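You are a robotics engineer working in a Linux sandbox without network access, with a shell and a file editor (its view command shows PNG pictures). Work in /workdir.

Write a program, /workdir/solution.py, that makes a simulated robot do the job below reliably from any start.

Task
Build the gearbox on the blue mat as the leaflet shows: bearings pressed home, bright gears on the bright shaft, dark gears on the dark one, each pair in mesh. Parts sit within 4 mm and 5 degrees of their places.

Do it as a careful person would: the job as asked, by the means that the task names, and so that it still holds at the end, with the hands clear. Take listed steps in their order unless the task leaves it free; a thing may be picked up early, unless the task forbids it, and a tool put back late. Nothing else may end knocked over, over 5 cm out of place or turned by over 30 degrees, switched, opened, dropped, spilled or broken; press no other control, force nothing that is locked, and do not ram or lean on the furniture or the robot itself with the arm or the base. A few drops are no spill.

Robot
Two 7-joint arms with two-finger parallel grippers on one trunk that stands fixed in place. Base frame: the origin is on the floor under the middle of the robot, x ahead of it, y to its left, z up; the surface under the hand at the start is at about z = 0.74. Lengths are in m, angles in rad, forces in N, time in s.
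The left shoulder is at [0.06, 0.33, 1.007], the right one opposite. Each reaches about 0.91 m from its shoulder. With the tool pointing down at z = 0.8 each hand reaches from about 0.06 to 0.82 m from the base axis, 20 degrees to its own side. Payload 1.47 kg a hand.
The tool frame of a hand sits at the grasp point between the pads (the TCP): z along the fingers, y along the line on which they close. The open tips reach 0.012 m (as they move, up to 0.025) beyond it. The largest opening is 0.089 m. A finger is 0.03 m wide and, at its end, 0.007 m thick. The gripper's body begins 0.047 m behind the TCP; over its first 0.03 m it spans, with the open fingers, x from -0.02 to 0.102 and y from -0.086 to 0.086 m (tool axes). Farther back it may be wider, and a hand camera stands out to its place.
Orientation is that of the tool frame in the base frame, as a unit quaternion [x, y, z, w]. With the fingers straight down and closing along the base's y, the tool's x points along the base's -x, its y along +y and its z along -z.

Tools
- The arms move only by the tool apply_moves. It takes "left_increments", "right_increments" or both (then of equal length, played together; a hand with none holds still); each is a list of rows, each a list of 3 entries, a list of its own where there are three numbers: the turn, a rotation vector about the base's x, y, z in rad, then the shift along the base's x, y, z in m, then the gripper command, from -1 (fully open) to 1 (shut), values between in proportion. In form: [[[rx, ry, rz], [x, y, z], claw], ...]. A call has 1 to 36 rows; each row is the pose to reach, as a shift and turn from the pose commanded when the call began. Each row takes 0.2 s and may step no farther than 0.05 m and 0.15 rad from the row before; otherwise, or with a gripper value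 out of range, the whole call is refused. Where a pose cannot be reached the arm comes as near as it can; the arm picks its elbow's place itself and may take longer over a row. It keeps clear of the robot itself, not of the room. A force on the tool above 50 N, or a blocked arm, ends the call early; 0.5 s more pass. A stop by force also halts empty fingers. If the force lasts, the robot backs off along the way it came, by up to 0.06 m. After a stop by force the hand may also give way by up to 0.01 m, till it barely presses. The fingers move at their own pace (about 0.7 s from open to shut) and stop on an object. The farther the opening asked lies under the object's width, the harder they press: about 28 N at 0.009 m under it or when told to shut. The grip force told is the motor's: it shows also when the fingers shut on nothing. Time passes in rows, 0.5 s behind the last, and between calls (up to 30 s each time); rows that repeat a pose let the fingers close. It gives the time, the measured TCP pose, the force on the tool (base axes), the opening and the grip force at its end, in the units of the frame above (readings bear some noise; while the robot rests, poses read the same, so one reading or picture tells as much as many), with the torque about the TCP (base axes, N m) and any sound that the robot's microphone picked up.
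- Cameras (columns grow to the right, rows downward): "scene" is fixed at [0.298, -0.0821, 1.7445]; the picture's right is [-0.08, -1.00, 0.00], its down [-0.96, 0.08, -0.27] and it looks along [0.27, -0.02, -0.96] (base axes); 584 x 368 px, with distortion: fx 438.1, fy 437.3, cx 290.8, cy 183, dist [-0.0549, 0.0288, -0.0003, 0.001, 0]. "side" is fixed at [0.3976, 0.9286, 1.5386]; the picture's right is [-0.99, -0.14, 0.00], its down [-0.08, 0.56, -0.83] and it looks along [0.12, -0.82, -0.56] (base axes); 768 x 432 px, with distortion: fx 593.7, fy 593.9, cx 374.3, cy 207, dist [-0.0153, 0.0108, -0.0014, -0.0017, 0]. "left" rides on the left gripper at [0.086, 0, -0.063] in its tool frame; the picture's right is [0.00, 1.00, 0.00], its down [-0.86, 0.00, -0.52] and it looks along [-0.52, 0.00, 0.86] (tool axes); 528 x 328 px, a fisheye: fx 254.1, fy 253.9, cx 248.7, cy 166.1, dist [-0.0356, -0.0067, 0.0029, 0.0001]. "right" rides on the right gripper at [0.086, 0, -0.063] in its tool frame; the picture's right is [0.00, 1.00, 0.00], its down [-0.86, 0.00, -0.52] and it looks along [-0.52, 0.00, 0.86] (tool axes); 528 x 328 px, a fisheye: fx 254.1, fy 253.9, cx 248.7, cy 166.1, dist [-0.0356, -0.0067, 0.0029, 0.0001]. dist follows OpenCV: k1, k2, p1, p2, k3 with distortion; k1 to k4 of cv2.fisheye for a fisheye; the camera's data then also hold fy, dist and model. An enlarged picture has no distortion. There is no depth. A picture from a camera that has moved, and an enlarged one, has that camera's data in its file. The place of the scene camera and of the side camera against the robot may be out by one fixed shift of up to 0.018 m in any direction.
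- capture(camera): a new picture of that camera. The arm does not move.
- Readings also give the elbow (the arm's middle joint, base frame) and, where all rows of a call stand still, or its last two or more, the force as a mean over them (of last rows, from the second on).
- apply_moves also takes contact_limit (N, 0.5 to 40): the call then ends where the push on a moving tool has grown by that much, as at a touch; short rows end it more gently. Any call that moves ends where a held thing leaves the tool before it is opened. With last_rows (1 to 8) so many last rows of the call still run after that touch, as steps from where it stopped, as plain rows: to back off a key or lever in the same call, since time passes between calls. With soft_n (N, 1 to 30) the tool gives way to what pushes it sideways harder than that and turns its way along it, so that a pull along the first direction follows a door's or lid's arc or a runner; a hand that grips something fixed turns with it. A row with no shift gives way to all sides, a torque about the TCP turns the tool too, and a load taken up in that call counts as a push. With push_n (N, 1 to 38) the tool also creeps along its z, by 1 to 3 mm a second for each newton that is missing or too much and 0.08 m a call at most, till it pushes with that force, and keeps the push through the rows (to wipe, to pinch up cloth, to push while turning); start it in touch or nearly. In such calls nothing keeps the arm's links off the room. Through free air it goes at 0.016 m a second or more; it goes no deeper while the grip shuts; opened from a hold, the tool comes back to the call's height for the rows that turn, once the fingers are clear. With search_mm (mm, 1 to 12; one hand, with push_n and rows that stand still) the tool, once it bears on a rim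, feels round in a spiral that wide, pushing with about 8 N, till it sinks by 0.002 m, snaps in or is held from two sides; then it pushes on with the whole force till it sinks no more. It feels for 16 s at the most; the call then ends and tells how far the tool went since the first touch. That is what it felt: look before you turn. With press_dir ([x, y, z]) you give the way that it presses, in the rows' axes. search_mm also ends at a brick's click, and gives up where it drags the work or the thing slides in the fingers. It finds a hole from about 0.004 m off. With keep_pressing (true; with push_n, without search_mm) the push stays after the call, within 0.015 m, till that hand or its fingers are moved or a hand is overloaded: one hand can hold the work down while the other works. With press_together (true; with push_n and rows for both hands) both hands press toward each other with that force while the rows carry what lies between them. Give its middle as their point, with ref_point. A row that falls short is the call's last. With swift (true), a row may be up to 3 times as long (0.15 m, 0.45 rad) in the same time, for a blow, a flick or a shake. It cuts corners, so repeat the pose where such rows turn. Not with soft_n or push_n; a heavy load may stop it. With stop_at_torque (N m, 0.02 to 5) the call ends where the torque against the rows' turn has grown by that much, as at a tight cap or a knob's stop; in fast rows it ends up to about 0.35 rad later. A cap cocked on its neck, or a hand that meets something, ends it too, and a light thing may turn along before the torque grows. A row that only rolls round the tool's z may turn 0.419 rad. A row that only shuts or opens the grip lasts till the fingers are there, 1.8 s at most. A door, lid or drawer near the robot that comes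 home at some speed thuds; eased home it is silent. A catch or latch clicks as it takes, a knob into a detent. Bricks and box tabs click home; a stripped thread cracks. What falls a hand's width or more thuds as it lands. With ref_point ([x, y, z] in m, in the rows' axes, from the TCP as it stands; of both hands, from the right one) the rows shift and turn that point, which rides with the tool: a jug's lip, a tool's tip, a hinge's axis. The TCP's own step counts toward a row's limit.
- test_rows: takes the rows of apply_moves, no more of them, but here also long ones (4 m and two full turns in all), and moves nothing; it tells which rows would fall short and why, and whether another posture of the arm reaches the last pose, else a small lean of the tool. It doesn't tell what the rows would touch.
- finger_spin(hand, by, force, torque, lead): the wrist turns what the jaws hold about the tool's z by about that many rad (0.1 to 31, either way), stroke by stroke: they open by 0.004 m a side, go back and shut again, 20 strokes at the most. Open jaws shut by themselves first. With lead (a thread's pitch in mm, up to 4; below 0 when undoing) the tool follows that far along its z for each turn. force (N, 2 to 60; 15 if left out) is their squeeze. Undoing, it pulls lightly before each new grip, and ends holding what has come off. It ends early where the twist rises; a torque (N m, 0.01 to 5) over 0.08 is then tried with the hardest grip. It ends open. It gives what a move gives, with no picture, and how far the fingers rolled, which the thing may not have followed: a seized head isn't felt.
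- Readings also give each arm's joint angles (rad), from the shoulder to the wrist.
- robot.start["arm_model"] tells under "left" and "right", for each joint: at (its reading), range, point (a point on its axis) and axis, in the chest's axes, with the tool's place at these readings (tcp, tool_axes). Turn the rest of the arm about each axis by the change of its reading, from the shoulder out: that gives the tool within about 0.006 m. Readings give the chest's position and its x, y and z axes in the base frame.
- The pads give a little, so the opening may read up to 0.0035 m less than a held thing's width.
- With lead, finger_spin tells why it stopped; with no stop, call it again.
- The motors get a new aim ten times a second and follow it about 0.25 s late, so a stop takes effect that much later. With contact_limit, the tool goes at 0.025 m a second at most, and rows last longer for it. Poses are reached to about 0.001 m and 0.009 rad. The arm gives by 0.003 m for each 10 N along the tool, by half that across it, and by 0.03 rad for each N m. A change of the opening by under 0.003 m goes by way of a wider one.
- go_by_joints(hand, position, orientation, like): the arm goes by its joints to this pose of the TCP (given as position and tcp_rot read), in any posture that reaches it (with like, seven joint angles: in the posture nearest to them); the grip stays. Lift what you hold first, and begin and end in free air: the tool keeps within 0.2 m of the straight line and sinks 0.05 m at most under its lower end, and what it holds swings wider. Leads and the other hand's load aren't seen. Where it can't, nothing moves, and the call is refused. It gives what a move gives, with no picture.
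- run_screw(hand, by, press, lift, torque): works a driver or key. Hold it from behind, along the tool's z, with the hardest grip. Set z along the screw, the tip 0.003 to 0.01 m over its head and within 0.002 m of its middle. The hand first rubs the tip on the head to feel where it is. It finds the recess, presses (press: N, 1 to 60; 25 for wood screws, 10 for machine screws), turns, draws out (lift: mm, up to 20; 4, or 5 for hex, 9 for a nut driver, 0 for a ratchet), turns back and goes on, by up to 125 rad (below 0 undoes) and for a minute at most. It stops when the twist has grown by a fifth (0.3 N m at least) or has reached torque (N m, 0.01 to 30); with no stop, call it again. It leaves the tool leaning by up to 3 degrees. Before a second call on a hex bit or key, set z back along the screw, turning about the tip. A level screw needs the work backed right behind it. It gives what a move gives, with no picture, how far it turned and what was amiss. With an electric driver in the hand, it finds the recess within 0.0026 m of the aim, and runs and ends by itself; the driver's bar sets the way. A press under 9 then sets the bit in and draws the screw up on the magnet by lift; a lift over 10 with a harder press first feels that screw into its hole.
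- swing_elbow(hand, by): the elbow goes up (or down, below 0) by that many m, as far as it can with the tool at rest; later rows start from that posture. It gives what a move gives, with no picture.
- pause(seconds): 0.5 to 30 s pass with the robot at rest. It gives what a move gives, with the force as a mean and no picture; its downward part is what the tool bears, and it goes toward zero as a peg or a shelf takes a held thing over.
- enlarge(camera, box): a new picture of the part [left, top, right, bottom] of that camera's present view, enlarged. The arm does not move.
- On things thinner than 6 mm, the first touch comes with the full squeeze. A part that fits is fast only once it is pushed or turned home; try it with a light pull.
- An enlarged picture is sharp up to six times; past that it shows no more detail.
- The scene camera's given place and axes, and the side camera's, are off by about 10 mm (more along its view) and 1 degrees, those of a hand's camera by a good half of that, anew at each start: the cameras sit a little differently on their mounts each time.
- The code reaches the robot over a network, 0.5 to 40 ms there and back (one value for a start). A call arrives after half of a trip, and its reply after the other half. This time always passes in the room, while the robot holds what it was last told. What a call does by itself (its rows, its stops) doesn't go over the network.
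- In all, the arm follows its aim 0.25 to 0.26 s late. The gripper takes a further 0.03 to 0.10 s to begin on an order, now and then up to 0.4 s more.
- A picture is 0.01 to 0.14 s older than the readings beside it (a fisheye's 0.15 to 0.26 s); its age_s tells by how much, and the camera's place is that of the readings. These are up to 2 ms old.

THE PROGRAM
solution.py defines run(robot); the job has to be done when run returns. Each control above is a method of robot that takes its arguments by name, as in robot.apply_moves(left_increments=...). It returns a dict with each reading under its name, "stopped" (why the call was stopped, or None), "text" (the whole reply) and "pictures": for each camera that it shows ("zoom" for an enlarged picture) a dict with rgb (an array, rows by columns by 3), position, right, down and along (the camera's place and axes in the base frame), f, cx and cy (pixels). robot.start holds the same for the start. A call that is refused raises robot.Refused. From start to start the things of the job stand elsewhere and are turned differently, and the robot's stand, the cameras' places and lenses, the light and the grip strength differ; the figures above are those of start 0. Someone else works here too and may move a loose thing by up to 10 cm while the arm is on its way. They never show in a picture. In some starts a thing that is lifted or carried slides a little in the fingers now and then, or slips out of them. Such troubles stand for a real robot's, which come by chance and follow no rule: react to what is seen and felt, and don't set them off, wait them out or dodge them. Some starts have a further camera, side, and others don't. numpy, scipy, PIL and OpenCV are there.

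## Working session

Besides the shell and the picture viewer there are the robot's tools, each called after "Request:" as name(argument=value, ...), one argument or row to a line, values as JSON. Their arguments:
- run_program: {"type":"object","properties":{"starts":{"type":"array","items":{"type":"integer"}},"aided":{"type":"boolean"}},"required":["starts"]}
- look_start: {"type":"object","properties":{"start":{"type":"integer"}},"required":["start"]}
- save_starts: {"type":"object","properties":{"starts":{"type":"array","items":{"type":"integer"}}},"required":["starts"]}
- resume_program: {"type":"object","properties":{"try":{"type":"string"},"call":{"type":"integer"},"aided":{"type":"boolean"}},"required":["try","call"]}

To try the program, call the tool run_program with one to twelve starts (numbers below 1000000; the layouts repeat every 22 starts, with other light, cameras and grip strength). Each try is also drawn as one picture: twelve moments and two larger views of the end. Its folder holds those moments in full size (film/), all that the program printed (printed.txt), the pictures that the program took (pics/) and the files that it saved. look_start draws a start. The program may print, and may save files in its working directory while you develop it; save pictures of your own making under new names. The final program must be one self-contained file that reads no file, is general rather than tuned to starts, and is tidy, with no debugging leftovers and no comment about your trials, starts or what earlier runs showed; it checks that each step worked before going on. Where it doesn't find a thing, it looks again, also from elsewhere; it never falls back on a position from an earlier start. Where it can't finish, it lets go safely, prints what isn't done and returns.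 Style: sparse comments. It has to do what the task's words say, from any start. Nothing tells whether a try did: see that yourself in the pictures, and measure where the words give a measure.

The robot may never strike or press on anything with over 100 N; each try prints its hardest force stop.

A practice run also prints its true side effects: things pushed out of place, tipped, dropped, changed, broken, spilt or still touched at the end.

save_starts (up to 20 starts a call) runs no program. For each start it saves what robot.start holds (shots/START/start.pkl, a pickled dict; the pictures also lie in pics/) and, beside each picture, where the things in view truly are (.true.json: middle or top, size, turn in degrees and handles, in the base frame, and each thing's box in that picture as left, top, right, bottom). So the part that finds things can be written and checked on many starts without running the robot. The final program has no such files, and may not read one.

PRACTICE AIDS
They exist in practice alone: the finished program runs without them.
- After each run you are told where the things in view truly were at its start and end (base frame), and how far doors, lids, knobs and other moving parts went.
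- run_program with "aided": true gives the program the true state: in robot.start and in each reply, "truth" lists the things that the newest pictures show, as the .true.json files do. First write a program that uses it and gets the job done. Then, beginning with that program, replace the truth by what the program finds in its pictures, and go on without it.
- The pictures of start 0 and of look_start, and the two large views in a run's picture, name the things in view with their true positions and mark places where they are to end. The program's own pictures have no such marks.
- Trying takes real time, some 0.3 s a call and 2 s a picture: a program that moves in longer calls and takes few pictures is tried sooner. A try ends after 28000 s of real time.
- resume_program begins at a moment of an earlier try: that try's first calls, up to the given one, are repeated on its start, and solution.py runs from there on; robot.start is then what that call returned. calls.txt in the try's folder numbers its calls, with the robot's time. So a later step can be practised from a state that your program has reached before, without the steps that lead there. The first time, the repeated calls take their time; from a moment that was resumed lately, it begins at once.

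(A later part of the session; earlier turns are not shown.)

Request:
run_program(
  starts=[20,21,3,10],
  aided=true,
)

```text
start 20: the program ran to its end; ended at 757 s after 464 calls; force stops 0; side effects: none; picture: runs/035_start20/film.png
truly, at the start (base frame, m): long bright shaft middle [0.715, -0.313, 0.796], turned -90.0 degrees; dark shaft middle [0.715, -0.359, 0.791], turned -90.0 degrees; short yellow-plated spindle middle [0.607, -0.302, 0.771], turned 54.0 degrees; shift drum middle [0.544, -0.327, 0.782], turned 121.0 degrees; bronze thrust collar middle [0.337, -0.299, 0.744], turned -158.0 degrees; hollow dowel middle [0.606, -0.251, 0.75], turned -90.0 degrees; bronze thrust collar middle [0.886, -0.412, 0.744], turned 14.0 degrees; hollow dowel middle [0.752, -0.488, 0.75], turned -145.0 degrees; bright red-ringed gear middle [0.73, 0.194, 0.746], turned -117.0 degrees; dark red-ringed gear middle [0.46, 0.066, 0.746], turned 23.0 degrees; bright yellow-ringed gear middle [0.794, 0.198, 0.746], turned -144.0 degrees; dark yellow-ringed gear middle [0.5, -0.133, 0.746], turned -117.0 degrees; bright green-ringed gear middle [0.539, 0.183, 0.746], turned 56.0 degrees; dark green-ringed gear middle [0.617, 0.116, 0.746], turned -151.0 degrees; bright blue-ringed gear middle [0.552, 0.016, 0.746], turned -123.0 degrees; dark blue-ringed gear middle [0.667, 0.041, 0.746], turned -111.0 degrees
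truly, at the end (base frame, m): long bright shaft middle [0.715, -0.311, 0.796], turned -89.0 degrees; dark shaft middle [0.716, -0.357, 0.791], turned -89.0 degrees; short yellow-plated spindle middle [0.607, -0.302, 0.771], turned 54.0 degrees; shift drum middle [0.544, -0.327, 0.782], turned 121.0 degrees; bronze thrust collar middle [0.337, -0.299, 0.744], turned -158.0 degrees; hollow dowel middle [0.563, -0.106, 0.795], turned -102.0 degrees; bronze thrust collar middle [0.886, -0.412, 0.744], turned 14.0 degrees; hollow dowel middle [0.659, -0.23, 0.795], turned 164.0 degrees; bright red-ringed gear middle [0.73, 0.194, 0.746], turned -117.0 degrees; dark red-ringed gear middle [0.46, 0.066, 0.746], turned 23.0 degrees; bright yellow-ringed gear middle [0.794, 0.198, 0.746], turned -144.0 degrees; dark yellow-ringed gear middle [0.421, -0.169, 0.746], turned -124.0 degrees; bright green-ringed gear middle [0.539, 0.183, 0.746], turned 56.0 degrees; dark green-ringed gear middle [0.617, 0.116, 0.746], turned -151.0 degrees; bright blue-ringed gear middle [0.552, 0.016, 0.746], turned -123.0 degrees; dark blue-ringed gear middle [0.667, 0.041, 0.746], turned -111.0 degrees
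The dowel: it is not at its place.
The dowel: it would not go in.
The dowel: it sits badly in the fingers.
The gearbox is built.

start 21: the program ran to its end; ended at 346 s after 225 calls; force stops 0; side effects: none; picture: runs/035_start21/film.png
truly, at the start (base frame, m): long bright shaft middle [0.715, -0.313, 0.796], turned -90.0 degrees; dark shaft middle [0.715, -0.359, 0.791], turned -90.0 degrees; short yellow-plated spindle middle [0.827, -0.38, 0.771], turned 12.0 degrees; shift drum middle [0.546, -0.332, 0.782], turned -81.0 degrees; bronze thrust collar middle [0.708, -0.245, 0.744], turned -151.0 degrees; hollow dowel middle [0.886, -0.421, 0.75], turned 95.0 degrees; bronze thrust collar middle [0.48, -0.399, 0.744], turned 143.0 degrees; hollow dowel middle [0.823, -0.437, 0.75], turned -47.0 degrees; bright red-ringed gear middle [0.636, 0.051, 0.746], turned -80.0 degrees; dark red-ringed gear middle [0.525, 0.195, 0.746], turned -90.0 degrees; bright yellow-ringed gear middle [0.446, 0.025, 0.746], turned 167.0 degrees; dark yellow-ringed gear middle [0.542, 0.044, 0.746], turned 87.0 degrees; bright green-ringed gear middle [0.319, 0.156, 0.746], turned -145.0 degrees; dark green-ringed gear middle [0.632, 0.112, 0.746], turned -100.0 degrees; bright blue-ringed gear middle [0.448, -0.234, 0.746], turned -107.0 degrees; dark blue-ringed gear middle [0.713, 0.077, 0.746], turned 136.0 degrees
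truly, at the end (base frame, m): long bright shaft middle [0.715, -0.313, 0.796], turned -90.0 degrees; dark shaft middle [0.715, -0.359, 0.791], turned -90.0 degrees; short yellow-plated spindle middle [0.827, -0.38, 0.771], turned 12.0 degrees; shift drum middle [0.546, -0.332, 0.782], turned -81.0 degrees; bronze thrust collar middle [0.708, -0.245, 0.744], turned -151.0 degrees; hollow dowel middle [0.659, -0.23, 0.795], turned 28.0 degrees; bronze thrust collar middle [0.48, -0.399, 0.744], turned 143.0 degrees; hollow dowel middle [0.563, -0.106, 0.795], turned 6.0 degrees; bright red-ringed gear middle [0.636, 0.051, 0.746], turned -80.0 degrees; dark red-ringed gear middle [0.525, 0.195, 0.746], turned -90.0 degrees; bright yellow-ringed gear middle [0.446, 0.025, 0.746], turned 167.0 degrees; dark yellow-ringed gear middle [0.542, 0.044, 0.746], turned 87.0 degrees; bright green-ringed gear middle [0.319, 0.156, 0.746], turned -145.0 degrees; dark green-ringed gear middle [0.632, 0.112, 0.746], turned -100.0 degrees; bright blue-ringed gear middle [0.448, -0.234, 0.746], turned -107.0 degrees; dark blue-ringed gear middle [0.713, 0.077, 0.746], turned 136.0 degrees
The dowel: it sits badly in the fingers.
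The gearbox is built.

start 3: the program ran to its end; ended at 624 s after 392 calls; force stops 0; side effects: none; picture: runs/035_start3/film.png
truly, at the start (base frame, m): long bright shaft middle [0.773, -0.248, 0.796], turned -90.0 degrees; dark shaft middle [0.773, -0.294, 0.791], turned -90.0 degrees; short yellow-plated spindle middle [0.514, -0.39, 0.771], turned 167.0 degrees; shift drum middle [0.643, -0.4, 0.782], turned -4.0 degrees; bronze thrust collar middle [0.59, -0.252, 0.744], turned 116.0 degrees; hollow dowel middle [0.667, -0.341, 0.75], turned 138.0 degrees; bronze thrust collar middle [0.662, -0.246, 0.744], turned 9.0 degrees; hollow dowel middle [0.386, -0.158, 0.75], turned 178.0 degrees; bright red-ringed gear middle [0.726, 0.134, 0.746], turned -52.0 degrees; dark red-ringed gear middle [0.491, 0.171, 0.746], turned -8.0 degrees; bright yellow-ringed gear middle [0.758, 0.06, 0.746], turned 104.0 degrees; dark yellow-ringed gear middle [0.874, 0.205, 0.746], turned -7.0 degrees; bright green-ringed gear middle [0.618, 0.167, 0.746], turned 171.0 degrees; dark green-ringed gear middle [0.573, 0.083, 0.746], turned -154.0 degrees; bright blue-ringed gear middle [0.486, -0.136, 0.746], turned 33.0 degrees; dark blue-ringed gear middle [0.653, 0.079, 0.746], turned -32.0 degrees
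truly, at the end (base frame, m): 
The dowel: it is not at its place.
The dowel: it sits badly in the fingers.
The dowel: it sits badly in the fingers.
The gearbox is built.

start 10: the program ran to its end; ended at 351 s after 195 calls; force stops 0; side effects: none; picture: runs/035_start10/film.png
truly, at the start (base frame, m): long bright shaft middle [0.725, -0.273, 0.796], turned -93.0 degrees; dark shaft middle [0.723, -0.319, 0.791], turned -93.0 degrees; short yellow-plated spindle middle [0.501, -0.258, 0.771], turned 131.0 degrees; shift drum middle [0.718, -0.192, 0.782], turned -165.0 degrees; bronze thrust collar middle [0.597, -0.393, 0.744], turned -55.0 degrees; hollow dowel middle [0.559, -0.47, 0.75], turned 95.0 degrees; bronze thrust collar middle [0.9, -0.394, 0.744], turned 178.0 degrees; hollow dowel middle [0.527, -0.375, 0.75], turned 177.0 degrees; bright red-ringed gear middle [0.552, -0.256, 0.746], turned -126.0 degrees; dark red-ringed gear middle [0.568, 0.181, 0.746], turned -29.0 degrees; bright yellow-ringed gear middle [0.717, -0.135, 0.746], turned 26.0 degrees; dark yellow-ringed gear middle [0.461, -0.06, 0.746], turned 33.0 degrees; bright green-ringed gear middle [0.683, 0.015, 0.746], turned -82.0 degrees; dark green-ringed gear middle [0.852, 0.134, 0.746], turned -169.0 degrees; bright blue-ringed gear middle [0.477, 0.024, 0.746], turned -111.0 degrees; dark blue-ringed gear middle [0.561, 0.083, 0.746], turned -11.0 degrees
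truly, at the end (base frame, m): long bright shaft middle [0.725, -0.273, 0.796], turned -93.0 degrees; dark shaft middle [0.723, -0.319, 0.791], turned -93.0 degrees; short yellow-plated spindle middle [0.501, -0.258, 0.771], turned 131.0 degrees; shift drum middle [0.718, -0.192, 0.782], turned -165.0 degrees; bronze thrust collar middle [0.597, -0.393, 0.744], turned -55.0 degrees; hollow dowel middle [0.659, -0.23, 0.795], turned 67.0 degrees; bronze thrust collar middle [0.9, -0.394, 0.744], turned 178.0 degrees; hollow dowel middle [0.563, -0.106, 0.795], turned 176.0 degrees; bright red-ringed gear middle [0.552, -0.256, 0.746], turned -126.0 degrees; dark red-ringed gear middle [0.568, 0.181, 0.746], turned -29.0 degrees; bright yellow-ringed gear middle [0.717, -0.135, 0.746], turned 26.0 degrees; dark yellow-ringed gear middle [0.461, -0.06, 0.746], turned 33.0 degrees; bright green-ringed gear middle [0.683, 0.015, 0.746], turned -82.0 degrees; dark green-ringed gear middle [0.852, 0.134, 0.746], turned -169.0 degrees; bright blue-ringed gear middle [0.477, 0.024, 0.746], turned -111.0 degrees; dark blue-ringed gear middle [0.561, 0.083, 0.746], turned -11.0 degrees
The gearbox is built.
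```

```bash
cd /workdir && for s in 20 21 3 10; do echo == $s; grep -E "TRIAL|landed|INSIDE|rubbed|TILTED|PRINT| load " runs/035_start$s/log.txt | grep -v " load " | sed -e 's/time: .*//' | cut -c1-210 | head -60; done
```

```text
== 20
186s #72 p29 TRIAL 0
191s #77 p32 landed [-0.23  0.01 -9.01] aim [ 0.   -0.07 -0.  ]
199s #78 p32 rubbed {'push_n': 2.5, 'soft_n': 2} 9.10 [-2.2 -0.7  3.1] 
199s #80 p34 INSIDE [-0.34 -0.46 -0.7 ]
202s #83 p35 TRIAL 1
206s #88 p38 landed [-0.01 -0.39 -9.  ] aim [ 0.    0.02 -0.  ]
214s #89 p38 rubbed {'push_n': 5, 'soft_n': 2} 8.80 [-3.6 -1.7  6.6] 
214s #91 p40 INSIDE [-0.61 -0.14 -0.7 ]
218s #94 p41 TRIAL 2
224s #99 p43 INSIDE [ 0.83  0.12 -9.74]
227s #102 p44 TRIAL 3
231s #107 p47 landed [-2.7  -0.43 -9.01] aim [ 0.   -0.02  0.  ]
239s #108 p47 rubbed {'push_n': 3} 8.90 [-1.4 -0.2  3.9] 
239s #110 p49 INSIDE [-0.94 -0.32  0.16]
242s #113 p50 TRIAL 4
262s #126 p55 PRINT The dowel: it is not at its place.
332s #164 p67 TRIAL 0
336s #169 p70 landed [-10.14   0.27  -5.27] aim [ 0.    0.05 -0.  ]
344s #170 p70 rubbed {'push_n': 4, 'soft_n': 1} 0.20 [-0.9 -1.2  3.6] 
347s #176 p74 landed [-4.9  -1.06 -7.77] aim [-0.   -0.04 -0.  ]
355s #177 p74 rubbed {'push_n': 2.5, 'soft_n': 2} 8.80 [-1.9  0.5  1.1] 
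355s #179 p76 INSIDE [-1.48  0.03  0.61]
358s #182 p77 TRIAL 1
362s #187 p80 landed [-3.93 -1.12 -8.16] aim [-0.   -0.05 -0.  ]
370s #188 p80 rubbed {'push_n': 5, 'soft_n': 2} -0.10 [-0.2 -1.1  4.8] 
375s #195 p84 landed [-3.06  0.09 -8.59] aim [0.   0.02 0.  ]
382s #196 p84 rubbed {'push_n': 3} 9.40 [-1.1 -0.3  2.8] 
382s #198 p86 INSIDE [-4.02 -0.18  3.03]
386s #203 p89 TRIAL 2
391s #208 p92 landed [-4.03 -0.36 -8.26] aim [-0.   -0.07 -0.  ]
399s #209 p92 rubbed {'push_n': 4, 'soft_n': 1} 9.10 [-1.2 -0.4  3. ] 
399s #211 p94 INSIDE [-3.19  0.33  2.43]
403s #214 p95 TRIAL 3
407s #219 p98 landed [-5.33  0.15 -7.56] aim [ 0.   -0.02 -0.  ]
414s #220 p98 rubbed {'push_n': 2.5, 'soft_n': 2} 8.90 [-3.   1.5  2.5] 
414s #222 p100 INSIDE [-3.3  -0.19  2.53]
418s #225 p101 TILTED
421s #229 p103 TRIAL 0
427s #235 p107 INSIDE [-3.98 -0.45  3.6 ]
432s #238 p108 TILTED
432s #238 p108 PRINT The dowel: it would not go in.
489s #270 p117 TRIAL 0
493s #275 p120 landed [-5.91  0.28 -6.9 ] aim [ 0.   -0.14 -0.  ]
501s #276 p120 rubbed {'push_n': 5, 'soft_n': 2} 5.10 [-1.9 -0.6  3.8] 
501s #282 p126 INSIDE [-2.21 -0.61 -3.44]
507s #285 p127 TRIAL 1
511s #289 p129 INSIDE [-5.65 -0.22 -6.84]
514s #292 p130 TRIAL 2
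519s #296 p132 INSIDE [-3.81 -0.21 -4.97]
522s #299 p133 TRIAL 3
527s #304 p136 landed [  0.77  -1.64 -12.95] aim [ 0.   -0.14 -0.  ]
535s #305 p136 rubbed {'push_n': 3} -2.00 [-5.  -3.2  3.3] 
539s #310 p139 PRINT The dowel: it sits badly in the fingers.
576s #338 p148 TRIAL 0
583s #343 p150 INSIDE [-0.5  -0.26 -1.97]
586s #346 p151 TRIAL 1
590s #351 p154 landed [-0.61 -0.93 -9.06] aim [-0.   -0.05  0.  ]
598s #352 p154 rubbed {'push_n': 4, 'soft_n': 1} 9.10 [-1.6  0.7  3.6] 
598s #354 p156 INSIDE [-0.92 -0.56 -0.16]
601s #357 p157 TRIAL 2
== 21
91s #46 p16 TRIAL 0
95s #51 p19 landed [ 4.07 -0.77 -8.11] aim [0.   0.04 0.  ]
103s #52 p19 rubbed {'push_n': 2.5, 'soft_n': 2} -0.10 [0.5 0.2 2.9] 
106s #58 p23 landed [ 3.69 -0.07 -8.27] aim [-0.   -0.03 -0.  ]
114s #59 p23 rubbed {'push_n': 5, 'soft_n': 2} 0.20 [-2.1 -1.4  6. ] 
119s #65 p26 INSIDE [ 1.21 -0.14 -2.95]
122s #68 p27 TRIAL 1
126s #72 p29 INSIDE [ 0.84 -0.28 -0.56]
129s #75 p30 TRIAL 2
133s #79 p32 INSIDE [ 0.44 -0.29 -0.51]
136s #82 p33 TRIAL 3
142s #87 p35 INSIDE [ 0.63 -0.22 -0.37]
146s #90 p36 TRIAL 4
149s #95 p39 landed [ 3.6   0.96 -8.3 ] aim [ 0.   -0.01  0.  ]
157s #96 p39 rubbed {'push_n': 3} 8.90 [-1.9 -1.   4.2] 
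197s #122 p45 TRIAL 0
202s #127 p48 landed [  0.37   1.09 -11.52] aim [-0.   0.4 -0. ]
210s #128 p48 rubbed {'push_n': 4, 'soft_n': 1} 0.00 [ 0.8 -0.8  5.5] 
213s #131 p49 PRINT The dowel: it sits badly in the fingers.
252s #161 p57 TRIAL 0
256s #166 p60 landed [ 0.44 -0.82 -9.  ] aim [-0.   -0.01 -0.  ]
264s #167 p60 rubbed {'push_n': 2.5, 'soft_n': 2} 9.00 [-1.9 -1.   3.6] 
264s #169 p62 INSIDE [-0.59 -0.07 -0.03]
267s #172 p63 TRIAL 1
271s #177 p66 landed [ 0.54  0.31 -9.  ] aim [0.   0.02 0.  ]
279s #178 p66 rubbed {'push_n': 5, 'soft_n': 2} -0.10 [-1.4 -1.5  5.4] 
281s #184 p70 landed [ 0.66 -0.24 -9.  ] aim [-0.   -0.03 -0.  ]
289s #185 p70 rubbed {'push_n': 3} 9.00 [-4.5 -1.4  5.2] 
289s #187 p72 INSIDE [-0.66 -0.41 -0.11]
292s #190 p73 TRIAL 2
298s #196 p76 landed [ 0.5  -0.23 -9.  ] aim [0. 0. 0.]
306s #197 p76 rubbed {'push_n': 4, 'soft_n': 1} 9.00 [ 0.2 -0.6  2.6] 
306s #199 p78 INSIDE [-0.32 -0.36 -0.19]
309s #202 p79 TRIAL 3
315s #208 p82 landed [ 1.1   0.56 -8.99] aim [ 0.   -0.02  0.  ]
323s #209 p82 rubbed {'push_n': 2.5, 'soft_n': 2} 8.90 [-3.1  0.2  0.9] 
323s #211 p84 INSIDE [-0.14 -0.42 -0.63]
327s #214 p85 TRIAL 4
332s #219 p88 landed [ 0.64 -0.03 -9.01] aim [-0.  0.  0.]
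339s #220 p88 rubbed {'push_n': 5, 'soft_n': 2} 8.90 [-2.6  1.5  4.4] 
344s #224 p90 PRINT The gearbox is built.
== 3
115s #58 p22 TRIAL 0
120s #63 p25 landed [ 1.58 -1.42 -9.17] aim [ 0.   -0.04  0.  ]
128s #64 p25 rubbed {'push_n': 2.5, 'soft_n': 2} 9.20 [-4.  -0.5  3.2] 
128s #66 p27 INSIDE [ 1.31 -1.25 -1.48]
131s #69 p28 TRIAL 1
135s #74 p31 landed [ 0.11 -0.79 -9.23] aim [-0.   -0.02  0.  ]
143s #75 p31 rubbed {'push_n': 5, 'soft_n': 2} -0.10 [-1.4 -0.5  4.2] 
148s #81 p34 INSIDE [-0.47 -0.97 -1.68]
151s #84 p35 TRIAL 2
155s #89 p38 landed [ 0.93 -0.3  -9.05] aim [-0.   -0.04 -0.  ]
163s #90 p38 rubbed {'push_n': 3} 8.80 [-2.3 -1.2  2. ] 
163s #92 p40 INSIDE [-0.29 -1.07 -0.52]
166s #95 p41 TRIAL 3
170s #100 p44 landed [ 0.48 -0.32 -9.11] aim [ 0.   -0.13 -0.  ]
178s #101 p44 rubbed {'push_n': 4, 'soft_n': 1} 8.90 [-2.2  0.   4.6] 
178s #103 p46 INSIDE [-2.42 -1.37  0.73]
181s #106 p47 TRIAL 4
202s #119 p52 PRINT The dowel: it is not at its place.
244s #146 p61 TRIAL 0
249s #151 p64 landed [ 0.07  0.29 -9.03] aim [ 0.   -0.04 -0.  ]
257s #152 p64 rubbed {'push_n': 2.5, 'soft_n': 2} 9.00 [-0.5 -0.3  3.8] 
257s #154 p66 INSIDE [-1.05  0.13 -0.79]
261s #157 p67 TRIAL 1
265s #162 p70 landed [-0.21  0.67 -9.01] aim [ 0.    0.01 -0.  ]
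273s #163 p70 rubbed {'push_n': 5, 'soft_n': 2} 0.00 [-3.1 -0.7  6.4] 
276s #169 p74 landed [ 0.15 -0.55 -9.05] aim [ 0.   -0.02  0.  ]
284s #170 p74 rubbed {'push_n': 3} 9.00 [-1.4 -1.8  2.7] 
284s #172 p76 INSIDE [-0.7  -0.01 -0.9 ]
287s #175 p77 TRIAL 2
291s #180 p80 landed [-0.37  0.47 -9.06] aim [ 0.    0.02 -0.  ]
298s #181 p80 rubbed {'push_n': 4, 'soft_n': 1} 8.90 [-1.1 -0.5  4.1] 
298s #183 p82 INSIDE [-1.31 -0.03 -0.55]
302s #186 p83 TRIAL 3
308s #192 p86 landed [-1.18 -0.44 -9.05] aim [ 0.    0.06 -0.  ]
316s #193 p86 rubbed {'push_n': 2.5, 'soft_n': 2} 9.20 [-3.2 -1.5  2.9] 
316s #195 p88 INSIDE [-1.24 -0.03 -0.41]
319s #198 p89 TRIAL 4
323s #203 p92 landed [-0.84  0.48 -9.08] aim [-0.   -0.05 -0.  ]
331s #204 p92 rubbed {'push_n': 5, 'soft_n': 2} 0.10 [-1.8 -0.9  5.2] 
334s #210 p96 landed [ 0.62 -0.2  -9.26] aim [-0.   -0.21 -0.  ]
342s #211 p96 rubbed {'push_n': 3} 8.90 [-6.1  0.1  4.1] 
388s #238 p104 TRIAL 0
393s #243 p107 landed [  1.96  -0.74 -12.86] aim [-0. -0.  0.]
400s #244 p107 rubbed {'push_n': 4, 'soft_n': 1} 0.30 [-1.5 -0.9  4.2] 
405s #249 p110 PRINT The dowel: it sits badly in the fingers.
473s #289 p123 TRIAL 0
478s #294 p126 landed [-6.57 -0.83 -6.67] aim [0.   0.13 0.  ]
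485s #295 p126 rubbed {'push_n': 2.5, 'soft_n': 2} 0.10 [ 0.3 -0.6  2.2] 
495s #304 p128 PRINT The dowel: it sits badly in the fingers.
537s #336 p135 TRIAL 0
542s #341 p138 landed [ 0.33  0.02 -9.  ] aim [ 0.   -0.04 -0.  ]
550s #342 p138 rubbed {'push_n': 5, 'soft_n': 2} 8.90 [-1.9 -1.4  5.1] 
550s #344 p140 INSIDE [ 0.71 -0.4  -0.61]
553s #347 p141 TRIAL 1
560s #353 p144 landed [-0.35  0.79 -9.  ] aim [-0.    0.07  0.  ]
568s #354 p144 rubbed {'push_n': 3} 9.10 [-2.1 -0.3  3.5] 
568s #356 p146 INSIDE [ 0.4  -0.23 -0.6 ]
572s #359 p147 TRIAL 2
576s #364 p150 landed [-1.23  0.34 -9.  ] aim [-0.  0.  0.]
584s #365 p150 rubbed {'push_n': 4, 'soft_n': 1} 9.30 [-2.1 -0.7  1.5] 
== 10
162s #67 p26 TRIAL 0
168s #71 p28 INSIDE [-0.39  0.21 -1.31]
172s #74 p29 TRIAL 1
176s #79 p32 landed [ 0.19 -1.03 -9.  ] aim [0.   0.04 0.  ]
184s #80 p32 rubbed {'push_n': 2.5, 'soft_n': 2} 1.50 [-0.7  0.4 -0.3] 
187s #86 p36 landed [ 1.24  0.12 -9.12] aim [0.   0.01 0.  ]
194s #87 p36 rubbed {'push_n': 5, 'soft_n': 2} 8.80 [-1.8 -1.5  4.2] 
194s #89 p38 INSIDE [ 0.08  0.32 -0.75]
198s #92 p39 TRIAL 2
204s #98 p42 landed [ 0.21  0.85 -9.16] aim [ 0.   -0.01  0.  ]
212s #99 p42 rubbed {'push_n': 3} 9.00 [-1.4 -0.7  3. ] 
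212s #101 p44 INSIDE [ 0.54  0.07 -0.59]
215s #104 p45 TRIAL 3
219s #109 p48 landed [-0.46 -0.46 -9.04] aim [ 0. -0. -0.]
227s #110 p48 rubbed {'push_n': 4, 'soft_n': 1} 0.00 [-1.5 -0.8  3.7] 
232s #116 p51 INSIDE [-0.36  0.03 -2.48]
234s #119 p52 TRIAL 4
277s #143 p58 TRIAL 0
281s #148 p61 landed [-1.88 -0.07 -8.85] aim [ 0.   -0.03  0.  ]
289s #149 p61 rubbed {'push_n': 2.5, 'soft_n': 2} 8.80 [-2.1  0.1  0.7] 
289s #151 p63 INSIDE [-0.24 -0.66 -0.19]
292s #154 p64 TRIAL 1
297s #158 p66 INSIDE [ 0.02 -0.51 -0.04]
300s #161 p67 TRIAL 2
304s #166 p70 landed [-1.02 -0.12 -8.94] aim [-0. -0. -0.]
312s #167 p70 rubbed {'push_n': 5, 'soft_n': 2} 8.90 [-2.1 -1.1  5.1] 
312s #169 p72 INSIDE [-0.85 -0.88  0.19]
315s #172 p73 TRIAL 3
321s #178 p76 landed [ 0.3   1.05 -9.1 ] aim [ 0. -0. -0.]
329s #179 p76 rubbed {'push_n': 3} 8.90 [-1.4  0.6  3.6] 
329s #181 p78 INSIDE [-0.74 -0.78 -0.33]
332s #184 p79 TRIAL 4
336s #189 p82 landed [-0.15 -0.4  -9.06] aim [-0.    0.01  0.  ]
344s #190 p82 rubbed {'push_n': 4, 'soft_n': 1} 9.10 [-1.8 -1.1  4.5] 
349s #194 p84 PRINT The gearbox is built.
```

```bash
cd /workdir && awk '{t=$1+0} t>=240 && t<=358' runs/035_start20/log.txt | cut -c1-230; echo ======; awk '{t=$1+0} t>=178 && t<=205' runs/035_start3/log.txt | cut -c1-230
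```

```text
242s #113 p50 load 0.58 0.52 0.54 [ 0.57  0.02 -0.54] -0.03
242s #113 p50 TRIAL 4
243s #115 p51 case offset [ 0.47  0.36  0.68 -1.08] 72 0.91
246s #116 p51 lowered True 4.36 [ 0.45  0.73 -0.8 ] [ 1.02 -1.06  2.12]
248s #117 p51 lowered False 0.00 [ 2.26  0.49 -6.11] [ 2.22 -0.56  6.58]
253s #120 p52 case offset [0.66 0.04 0.6  0.48] 120 0.97
253s #120 p52 above dowel@[ 563.1 -104.8  803.5] s0.23x1 [0.01 0.07 8.24]
255s #122 p53 case offset [ 0.14 -0.01  0.25 -1.55] 168 0.98
255s #122 p53 above dowel@[ 563.  -105.   786.1] s0.58x1 [-0.08 -0.08 -9.13]
259s #124 p54 case offset [ 0.52  0.22 -0.03  0.19] 144 0.96
259s #124 p54 above dowel@[ 563.2 -105.   804. ] s0.19x1 [ 0.14 -0.06  8.76]
262s #126 p55 case offset [-0.02  0.12 -0.1  -1.43] 192 0.96
262s #126 p55 above dowel@[ 563.  -104.9  803.8] s0.21x1 [-0.05  0.02  8.55]
262s #126 p55 PRINT The dowel: it is not at its place.
262s #126 p55 STEP dowel 1
262s #126 p55 search 0 1.00 ['dowel'] 0
264s #128 p56 loose dyellow(500,-133)0.94 bearing(554,-265)0.83 dblue(667,43)0.84 shiftdrum(544,-326)0.62 bblue(551,17)0.85 dowel(751,-487)0.67 spindle(608,-302)0.71 dshaft(715,-358)0.65 bshaft(715,-312)0.69 dgreen(617,118)0.92 ki
264s #128 p56 search 1 0.58 ['dowel'] 0
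269s #130 p57 loose dyellow(500,-133)0.94 bearing(554,-265)0.84 dblue(667,44)0.83 shiftdrum(544,-326)0.62 bblue(552,18)0.83 dowel(751,-487)0.67 spindle(608,-302)0.71 dshaft(715,-358)0.65 bshaft(715,-312)0.69 dgreen(617,118)0.88 ki
269s #130 p57 search 2 0.47 ['dowel'] 0
269s #130 p57 combed dowel~@[ 432.2 -118.4  745.2]ax[-0.98 -0.22  0.  ] s0.21x2
269s #130 p57 combed dowel~@[584.1 -47.8 774.6]ax[-0.86  0.5  -0.09] s0.20x2
281s #132 p58 loose dyellow(500,-133)0.94 bearing(553,-265)0.84 dblue(667,44)0.83 shiftdrum(544,-326)0.62 bblue(552,18)0.83 dowel(751,-487)0.67 spindle(608,-302)0.72 dshaft(717,-358)0.63 bshaft(716,-312)0.69 dgreen(617,118)0.88 ki
281s #132 p58 search 3 0.41 ['dowel'] 0
281s #132 p58 combed dowel~@[ 578.  -214.7  787.3]ax[-0.58  0.31  0.75] s0.08x3
288s #134 p59 loose dyellow(500,-133)0.94 bearing(553,-265)0.84 dblue(667,44)0.83 shiftdrum(544,-326)0.62 bblue(553,17)0.83 dowel(751,-487)0.67 spindle(608,-302)0.72 dshaft(717,-358)0.63 bshaft(716,-312)0.69 dgreen(617,118)0.88 ki
288s #134 p59 search 4 0.34 ['dowel'] 0
288s #134 p59 combed dowel~@[ 432.6 -118.6  745.9]ax[-0.98 -0.15  0.11] s0.33x3 dowel~@[603.9 101.8 749. ]ax[-0.6  -0.03  0.8 ] s0.24x2
299s #140 p62 examined dowel~@[ 432.6 -118.6  745.9]ax[-0.98 -0.15  0.11] s0.33x3 -> dowel~@[ 432.8 -117.7  745.9]ax[-0.97 -0.21  0.11] s0.35x3 dowel~@[ 432.7 -117.9  745.2]ax[0.97 0.24 0.  ] s0.38x3
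303s #142 p63 loose dyellow(500,-133)0.94 bearing(553,-265)0.84 dblue(667,44)0.83 shiftdrum(544,-326)0.62 bblue(553,17)0.83 dowel(752,-488)0.68 spindle(608,-302)0.72 dshaft(717,-358)0.63 bshaft(716,-312)0.69 dgreen(617,118)0.88 ki
303s #142 p63 plan dowel@[ 751.5 -487.6  750.2] s0.68x5 right c1.4 [c1.0 yaw5.37 p0.40 o20 d0.0] [c0.4 yaw4.32 p0.40 o14 d0.0] held[ 9.  0. 38.] p0.40 out[0. 0.] to [ 563. -105.  785.] t0.00
310s #145 p64 hover dowel@[ 751.3 -487.2  750.5] s0.76x1 [-0.2   0.44  0.32]
310s #145 p64 joints [-0.04 -0.02  0.06  0.   -0.08 -0.01  0.04] [ 0.24  0.94 -0.54  1.45  0.22  0.56 -2.44]
314s #147 p64 gripped 10.20 10.00 [ 0.5 -1.2  0.2] [ 0.24  0.94 -0.53  1.45  0.2   0.56 -2.43]
314s #148 p65   truth hollow dowel [-0.07 -0.9   1.93] tilt 3
314s #148 p65 held [ 0.7  -0.    1.03] look 0.44 [-3.85 -0.27  2.99] -0.81
331s #162 p66 load 0.44 0.30 0.49 [ 3.63 -0.35 -3.45] 1.77
331s #162 p66 replanned [c0.4 yaw4.19 p0.43 o14 d0.0] dowel@[ 563.1 -104.9  795.2]
332s #164 p67   truth hollow dowel [-5.01 -0.42  4.11] tilt 3
332s #164 p67 load 0.49 0.50 0.50 [-0.03 -0.01 -0.  ] 0.86
332s #164 p67 TRIAL 0
335s #166 p68   truth hollow dowel [-4.82  0.2   4.9 ] tilt 3
335s #166 p68 case offset [0.09 0.07 0.01 1.39] 128 0.81
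336s #167 p68 lowered True 13.26 [-0.38 -0.21 -0.26] [ 1.04 -2.47 -1.62]
336s #168 p69   truth hollow dowel [-4.65 -0.54  4.4 ] tilt 2
336s #168 p69 load 0.49 0.46 0.46 [ 0.64  0.13 -0.65] 0.56
336s #169 p70   truth hollow dowel [-4.64 -0.53  4.4 ] tilt 2
336s #169 p70 grounded 0.46 -0.96 [-4.85 -0.58  4.22] 0.16
336s #169 p70 landed [-10.14   0.27  -5.27] aim [ 0.    0.05 -0.  ]
344s #170 p70 rubbed {'push_n': 4, 'soft_n': 1} 0.20 [-0.9 -1.2  3.6] time: 344.4 | left_position: [0.2998, 0.4502, 1.0501] | left_tcp_rot: [-0.48, 0.877, 0.0, 0.0] | left_ft_force: [-0.9, 0.8, -0.1] | left_torque: [-0.01, 0.0, -0
345s #172 p71 load 0.46 0.35 0.48 [ 0.92  0.36 -1.29] 0.41
345s #173 p72 case offset [-0.19 -0.21 -0.21  1.26] 104 0.74
347s #174 p72 lowered True 8.04 [0.02 0.19 0.32] [-1.26 -0.86  2.43]
347s #175 p73 load 0.48 0.40 0.47 [-0.38 -0.04  2.53] 13.17
347s #176 p74 grounded 0.42 -1.07 [-0.81 -0.25  1.27] 0.85
347s #176 p74 landed [-4.9  -1.06 -7.77] aim [-0.   -0.04 -0.  ]
355s #177 p74 rubbed {'push_n': 2.5, 'soft_n': 2} 8.80 [-1.9  0.5  1.1] time: 355.0 | left_position: [0.2998, 0.4502, 1.0501] | left_tcp_rot: [-0.48, 0.877, 0.0, 0.0] | left_ft_force: [-0.7, -0.2, -0.3] | left_torque: [0.0, 0.0, -
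355s #178 p75 load 0.42 0.26 0.47 [-0.62 -0.31  0.08] -1.72
355s #179 p76 load 0.47 0.43 0.46 [-1.05  0.05  0.96] -0.04
355s #179 p76 INSIDE [-1.48  0.03  0.61]
358s #182 p77 load 0.47 0.28 0.47 [ 2.07  0.36 -2.03] 0.38
358s #182 p77 TRIAL 1
======
178s #101 p44 rubbed {'push_n': 4, 'soft_n': 1} 8.90 [-2.2  0.   4.6] time: 177.9 | left_position: [0.3001, 0.4501, 1.05] | left_tcp_rot: [-0.479, 0.878, 0.0, -0.001] | left_ft_force: [-0.5, -1.0, -0.2] | left_torque: [0.04, 0.02,
178s #102 p45 load 0.46 0.38 0.47 [-2.57  0.11  1.74] -2.49
178s #103 p46   truth hollow dowel [ 3.29  0.16 -0.46] tilt 0
178s #103 p46 load 0.47 0.47 0.46 [-0.36  0.02  0.17] -0.77
178s #103 p46 INSIDE [-2.42 -1.37  0.73]
181s #106 p47   truth hollow dowel [ 3.67  0.34 -1.07] tilt 0
181s #106 p47 load 0.47 0.49 0.50 [ 2.19  0.17 -1.68] 1.63
181s #106 p47 TRIAL 4
182s #108 p48   truth hollow dowel [ 3.52  0.2  -0.56] tilt 0
182s #108 p48 case offset [ 0.82  0.7   0.72 -0.58] 119 0.97
185s #109 p48 lowered True 4.74 [-0.44 -0.09  0.6 ] [-0.29 -0.49  2.95]
188s #110 p48 lowered False 0.00 [-1.26  1.3  -7.9 ] [-0.39 -0.39  7.59]
192s #113 p49 case offset [ 0.54  0.6   0.32 -0.3 ] 98 0.98
192s #113 p49 above dowel@[611.8 -55.9 804.1] s0.28x1 [ 0.15 -0.23  8.83]
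194s #115 p50 case offset [ 0.78  0.7   0.02 -0.42] 168 0.98
194s #115 p50 above dowel@[611.7 -55.8 788. ] s0.58x1 [-0.   -0.14 -7.24]
198s #117 p51 case offset [0.31 1.11 0.13 0.76] 169 0.97
198s #117 p51 above dowel@[611.6 -55.7 795.1] s0.13x1 [-0.12 -0.03 -0.12]
202s #119 p52 case offset [0.23 0.29 0.18 0.04] 214 0.97
202s #119 p52 above dowel@[611.7 -55.7 803.3] s0.25x1 [ 0.06 -0.    7.99]
202s #119 p52 PRINT The dowel: it is not at its place.
202s #119 p52 STEP dowel 1
202s #119 p52 search 0 1.00 ['dowel'] 0
203s #121 p53 loose collar(660,-244)0.96 dblue(650,80)0.75 byellow(756,63)0.53 collar(588,-250)0.96 dgreen(570,84)0.91 bearing(592,-334)0.86 bshaft(772,-247)0.68 dshaft(772,-293)0.66 bearing(522,-370)0.86 spindle(514,-389)0.64 shi
203s #121 p53 search 1 0.54 ['dowel'] 0
```

```bash
cd /workdir && awk '{t=$1+0} t>=60 && t<=106' runs/035_start21/log.txt | cut -c1-230; echo ...;  awk '{t=$1+0} t>=170 && t<=216' runs/035_start21/log.txt | cut -c1-230; echo ======; awk '{t=$1+0} t>=360 && t<=497' runs/035_start3/log.txt | cut -c1-230
```

```text
60s #26 p12 loose collar(707,-245)0.87 bearing(527,-134)0.78 bblue(447,-233)0.85 bshaft(714,-312)0.68 dblue(712,77)0.74 dyellow(542,44)0.81 bred(636,51)0.50 byellow(446,24)0.63 bearing(595,-388)0.82 dowel(822,-438)0.72 spindle(826
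60s #26 p12 STEP dowel 0
64s #28 p13 loose collar(707,-245)0.87 bearing(527,-134)0.78 bblue(447,-233)0.85 bshaft(714,-312)0.68 dblue(712,77)0.74 dyellow(542,44)0.81 bred(636,51)0.50 byellow(446,24)0.63 bearing(595,-388)0.82 dowel(822,-438)0.73 spindle(827
64s #28 p13 plan dowel@[ 822.4 -438.   749.6] s0.73x5 right c1.1 [c0.7 yaw2.62 p-0.40 o20 d0.0] [c0.4 yaw3.53 p-0.40 o14 d0.0] held[-5.  0. 38.] p-0.40 out[0. 0.] to [ 562. -106.  785.] t0.00
72s #31 p14 hover dowel@[ 822.4 -437.6  749.6] s0.69x1 [-0.01  0.4   0.  ]
72s #31 p14 joints [-0.   -0.    0.    0.   -0.01 -0.    0.  ] [ 0.07  1.05 -0.28  1.17  0.1   0.59  0.42]
76s #33 p14 gripped 9.60 10.00 [ 0.4  0.8 -0.6] [ 0.07  1.05 -0.28  1.16  0.1   0.59  0.42]
76s #34 p15 held [-0.91  0.   -0.74] look 0.59 [ 0.82 -0.29 -1.12] -0.45
91s #46 p16 load 0.59 0.53 0.54 [ 0.02 -0.01  0.1 ] 0.33
91s #46 p16 TRIAL 0
93s #48 p17 case offset [ 0.37  0.33  0.31 -0.39] 170 0.98
95s #49 p17 lowered True 8.30 [0.03 0.3  0.45] [1.19 1.93 0.59]
95s #50 p18 load 0.59 0.48 0.48 [-0.04 -0.01  0.06] 0.05
95s #51 p19 grounded 0.50 -0.97 [ 0.1  -0.26 -0.54] -0.46
95s #51 p19 landed [ 4.07 -0.77 -8.11] aim [0.   0.04 0.  ]
103s #52 p19 rubbed {'push_n': 2.5, 'soft_n': 2} -0.10 [0.5 0.2 2.9] time: 103.1 | left_position: [0.3002, 0.4502, 1.0503] | left_tcp_rot: [-0.478, 0.878, -0.001, -0.001] | left_ft_force: [0.1, -0.2, 0.6] | left_torque: [0.0, 0.04
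104s #54 p20 load 0.50 0.48 0.50 [ 0.88 -0.04 -0.84] 0.08
104s #55 p21 case offset [ 0.72  0.26  0.8  -0.81] 168 0.98
106s #56 p21 lowered True 8.35 [ 0.63 -0.48 -1.8 ] [0.25 0.27 0.67]
106s #57 p22 load 0.50 0.46 0.48 [ 0.56 -0.07 -0.52] -0.05
106s #58 p23 grounded 0.48 -0.35 [ 0.36 -0.28 -0.39] -0.07
106s #58 p23 landed [ 3.69 -0.07 -8.27] aim [-0.   -0.03 -0.  ]
...
176s #106 p43 hover dowel@[ 886.6 -422.6  750.2] s0.60x1 [ 0.89 -0.3   0.61]
176s #106 p43 joints [-0.02  0.    0.04 -0.01 -0.04  0.01  0.02] [-0.08  1.23 -0.03  0.88 -0.12  0.49 -2.87]
180s #108 p43 gripped 10.00 10.00 [-0.2  0.   1.1] [-0.08  1.23 -0.03  0.88 -0.13  0.49 -2.86]
180s #109 p44 held [-0.65  0.   -0.09] look 0.52 [ 3.66  0.01 -2.96] 7.99
197s #122 p45 load 0.52 0.50 0.53 [-0.19  0.33  0.02] -0.34
197s #122 p45 TRIAL 0
200s #124 p46 case offset [-0.25  0.26  0.65  0.82] 96 0.89
202s #125 p46 lowered True 6.50 [-0.   -0.34 -0.23] [ 0.6  -0.32 -2.05]
202s #126 p47 load 0.52 0.49 0.54 [ 1.86  0.31 -1.61] -0.27
202s #127 p48 grounded 0.54 -0.55 [ 4.81  0.4  -3.6 ] 7.34
202s #127 p48 landed [  0.37   1.09 -11.52] aim [-0.   0.4 -0. ]
210s #128 p48 rubbed {'push_n': 4, 'soft_n': 1} 0.00 [ 0.8 -0.8  5.5] time: 210.2 | left_position: [0.3001, 0.4503, 1.0503] | left_tcp_rot: [-0.478, 0.878, -0.001, -0.001] | left_ft_force: [-0.3, 1.0, -0.2] | left_torque: [-0.01, 
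211s #130 p49   truth hollow dowel [-2.77  0.66  2.53] tilt 0
211s #130 p49 load 0.54 0.36 0.54 [-0.08 -0.12 -0.24] 0.33
213s #131 p49 replanned None None
213s #131 p49 PRINT The dowel: it sits badly in the fingers.
214s #133 p50   truth hollow dowel [-2.26  0.23  2.15] tilt 0
214s #133 p50 load 0.54 0.52 0.50 [-0.25  0.04  0.25] 0.05
214s #133 p50 replanned [c0.8 yaw4.84 p0.68 o14 d0.0] dowel@[ 508.9 -261.9  749.6]
======
371s #225 p102 hover dowel~@[485.4 -86.3 745.6]ax[-0.89 -0.45  0.  ] s0.50x1 [-0.19 -0.96  0.38]
371s #225 p102 joints [ 0.01 -0.   -0.01  0.   -0.01  0.    0.01] [ 0.62  0.76 -0.06  2.65  0.06 -1.29  0.07]
375s #227 p102 gripped 9.90 10.00 [0.2 0.5 0.6] [ 0.62  0.76 -0.06  2.65  0.06 -1.28  0.07]
375s #228 p103 held [-0.43 -0.   -0.28] look 0.33 [-0.66 -0.38  0.48] -1.54
388s #238 p104 load 0.33 0.32 0.36 [ 3.07 -0.18 -2.16] 0.41
388s #238 p104 TRIAL 0
390s #240 p105 case offset [-0.7  -0.39  0.39  2.75] 156 0.47
393s #241 p105 lowered True 4.65 [ 0.12  0.09 -1.13] [ 1.34 -0.23  0.24]
393s #242 p106 load 0.33 0.37 0.52 [-0.79 -0.02  2.26] 6.54
393s #243 p107   truth hollow dowel [ 1.71 -0.34 -1.33] tilt 178
393s #243 p107 grounded 0.59 0.86 [ 7.15 -0.39 -6.47] 4.31
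393s #243 p107 landed [  1.96  -0.74 -12.86] aim [-0. -0.  0.]
400s #244 p107 rubbed {'push_n': 4, 'soft_n': 1} 0.30 [-1.5 -0.9  4.2] time: 400.5 | left_position: [0.3001, 0.4501, 1.05] | left_tcp_rot: [-0.479, 0.878, 0.0, -0.001] | left_ft_force: [-0.4, 0.9, 0.3] | left_torque: [0.03, -0.01,
401s #246 p108   truth hollow dowel [-4.96 -0.21  4.59] tilt 179
401s #246 p108 load 0.59 0.22 0.49 [ 0.93  0.14 -1.77] 1.82
401s #247 p109   truth hollow dowel [-4.95 -0.21  4.6 ] tilt 179
401s #248 p110   truth hollow dowel [-4.94 -0.21  4.61] tilt 179
401s #248 p110 slipped dowel@[ 711.  -184.5  805.3]ax[-0.03  0.21  0.98] s0.60x1 0.44 [ 0.6   0.19 -1.52] 2.14
405s #249 p110 replanned None None
405s #249 p110 PRINT The dowel: it sits badly in the fingers.
406s #251 p111   truth hollow dowel [-6.14 -0.21  6.02] tilt 178
406s #251 p111 load 0.49 0.31 0.36 [-0.97  0.    0.46] -2.67
406s #252 p112   truth hollow dowel [-6.14 -0.21  6.02] tilt 178
406s #253 p113   truth hollow dowel [-6.14 -0.21  6.02] tilt 178
406s #253 p113 slipped dowel@[ 710.7 -188.9  845. ]ax[-0.01  0.14  0.99] s0.62x1 0.31 [ 9.41 -0.32 -5.95] -7.28
406s #253 p113 replanned [c1.8 yaw2.62 p0.62 o14 d4.5] dowel@[ 539.2 -191.2  750.9]ax[-0.13  0.07  0.99]
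412s #258 p114   truth hollow dowel [-6.    0.05  6.7 ] tilt 175
412s #258 p114 load 0.49 0.36 0.48 [-0.22 -0.42 -0.03] 0.46
416s #259 p114 lowered True 6.57 [-0.3   0.01 -0.03] [ 0.55 -0.91 -0.06]
420s #261 p114 STEP dowel 1
422s #263 p115 loose collar(660,-244)0.96 dblue(651,80)0.78 byellow(756,63)0.53 collar(590,-250)0.96 dgreen(570,84)0.91 bearing(592,-334)0.86 bshaft(772,-247)0.68 dshaft(772,-293)0.66 bearing(522,-370)0.86 spindle(514,-389)0.64 sh
422s #263 p115 search 0 0.80 ['dowel'] 0
426s #265 p116 loose collar(662,-244)0.96 dblue(651,80)0.78 byellow(756,63)0.53 collar(591,-250)0.96 dgreen(570,84)0.91 bearing(592,-334)0.84 bshaft(772,-247)0.68 dshaft(772,-293)0.66 bearing(522,-370)0.79 spindle(514,-389)0.64 sh
426s #265 p116 search 1 0.55 ['dowel'] 0
431s #267 p117 loose collar(662,-243)0.96 dblue(651,80)0.78 byellow(756,63)0.53 collar(590,-250)0.96 dgreen(570,84)0.86 bearing(593,-333)0.85 bshaft(772,-247)0.68 dshaft(772,-293)0.66 bearing(522,-370)0.79 spindle(514,-389)0.64 sh
431s #267 p117 search 2 0.44 ['dowel'] 0
431s #267 p117 combed dowel~@[ 528.  -171.7  745.3]ax[-0.55  0.83  0.  ] s0.43x3
442s #273 p120 examined dowel~@[ 528.  -171.7  745.3]ax[-0.55  0.83  0.  ] s0.43x3 -> dowel~@[ 528.7 -171.5  745.3]ax[-0.51  0.86  0.  ] s0.52x3 dowel~@[ 528.7 -171.5  745.3]ax[ 0.5  -0.86  0.  ] s0.53x3
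442s #273 p120 plan dowel~@[ 528.7 -171.5  745.3]ax[ 0.5  -0.86  0.  ] s0.53x3 right c3.1 [c1.8 yaw2.10 p-1.02 o20 d0.0] [c1.3 yaw1.70 p0.55 o14 d4.5] held[-5.  0. 34.] p0.55 out[0. 0.] to [ 709. -179.  785.] t0.00
458s #277 p121 hover dowel~@[ 527.6 -170.9  745.6]ax[ 0.49 -0.87  0.  ] s0.55x1 [-1.11  0.59  0.38]
458s #277 p121 joints [ 0.01  0.   -0.01  0.    0.   -0.   -0.  ] [ 1.63  1.01 -0.98  2.07 -0.28  0.74  2.08]
462s #279 p121 gripped 10.10 10.00 [-0.8  0.6 -0.3] [ 1.63  1.01 -0.98  2.06 -0.27  0.75  2.08]
462s #280 p122 held [-0.77  0.   -0.32] look 0.24 [ 0.97  0.25 -0.53] -0.74
473s #289 p123 load 0.24 0.39 0.42 [-2.5   0.11  0.12] 4.53
473s #289 p123 TRIAL 0
475s #291 p124 case offset [-0.93  0.24  0.3   0.79] 156 0.45
478s #292 p124 lowered True 5.81 [-0.36 -0.47 -1.07] [ 1.14  0.16 -0.52]
478s #293 p125 load 0.24 0.38 0.46 [-2.29 -0.19  3.29] 5.86
478s #294 p126 grounded 0.42 -0.93 [-1.27  0.37  1.57] -1.27
478s #294 p126 landed [-6.57 -0.83 -6.67] aim [0.   0.13 0.  ]
485s #295 p126 rubbed {'push_n': 2.5, 'soft_n': 2} 0.10 [ 0.3 -0.6  2.2] time: 485.4 | left_position: [0.3002, 0.45, 1.0499] | left_tcp_rot: [-0.479, 0.878, 0.0, -0.001] | left_ft_force: [-0.4, -0.2, 0.1] | left_torque: [-0.01, -0
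486s #297 p127   truth hollow dowel [ 1.98 -0.57 -0.19] tilt 179
486s #297 p127 load 0.42 0.20 0.45 [ 1.35 -0.23  0.03] 6.43
489s #298 p127 replanned [c1.8 yaw0.39 p0.64 o14 d4.5] dowel@[ 709.4 -179.2  795.3]
495s #304 p128 load 0.45 0.32 0.44 [ 1.28 -0.49 -1.31] 5.86
495s #304 p128 replanned None None
495s #304 p128 PRINT The dowel: it sits badly in the fingers.
497s #306 p129 load 0.44 0.37 0.47 [ 2.96 -0.35 -2.55] -3.88
497s #306 p129 replanned [c1.4 yaw4.45 p0.67 o14 d6.0] dowel@[ 539.2 -182.9  750.3]
```

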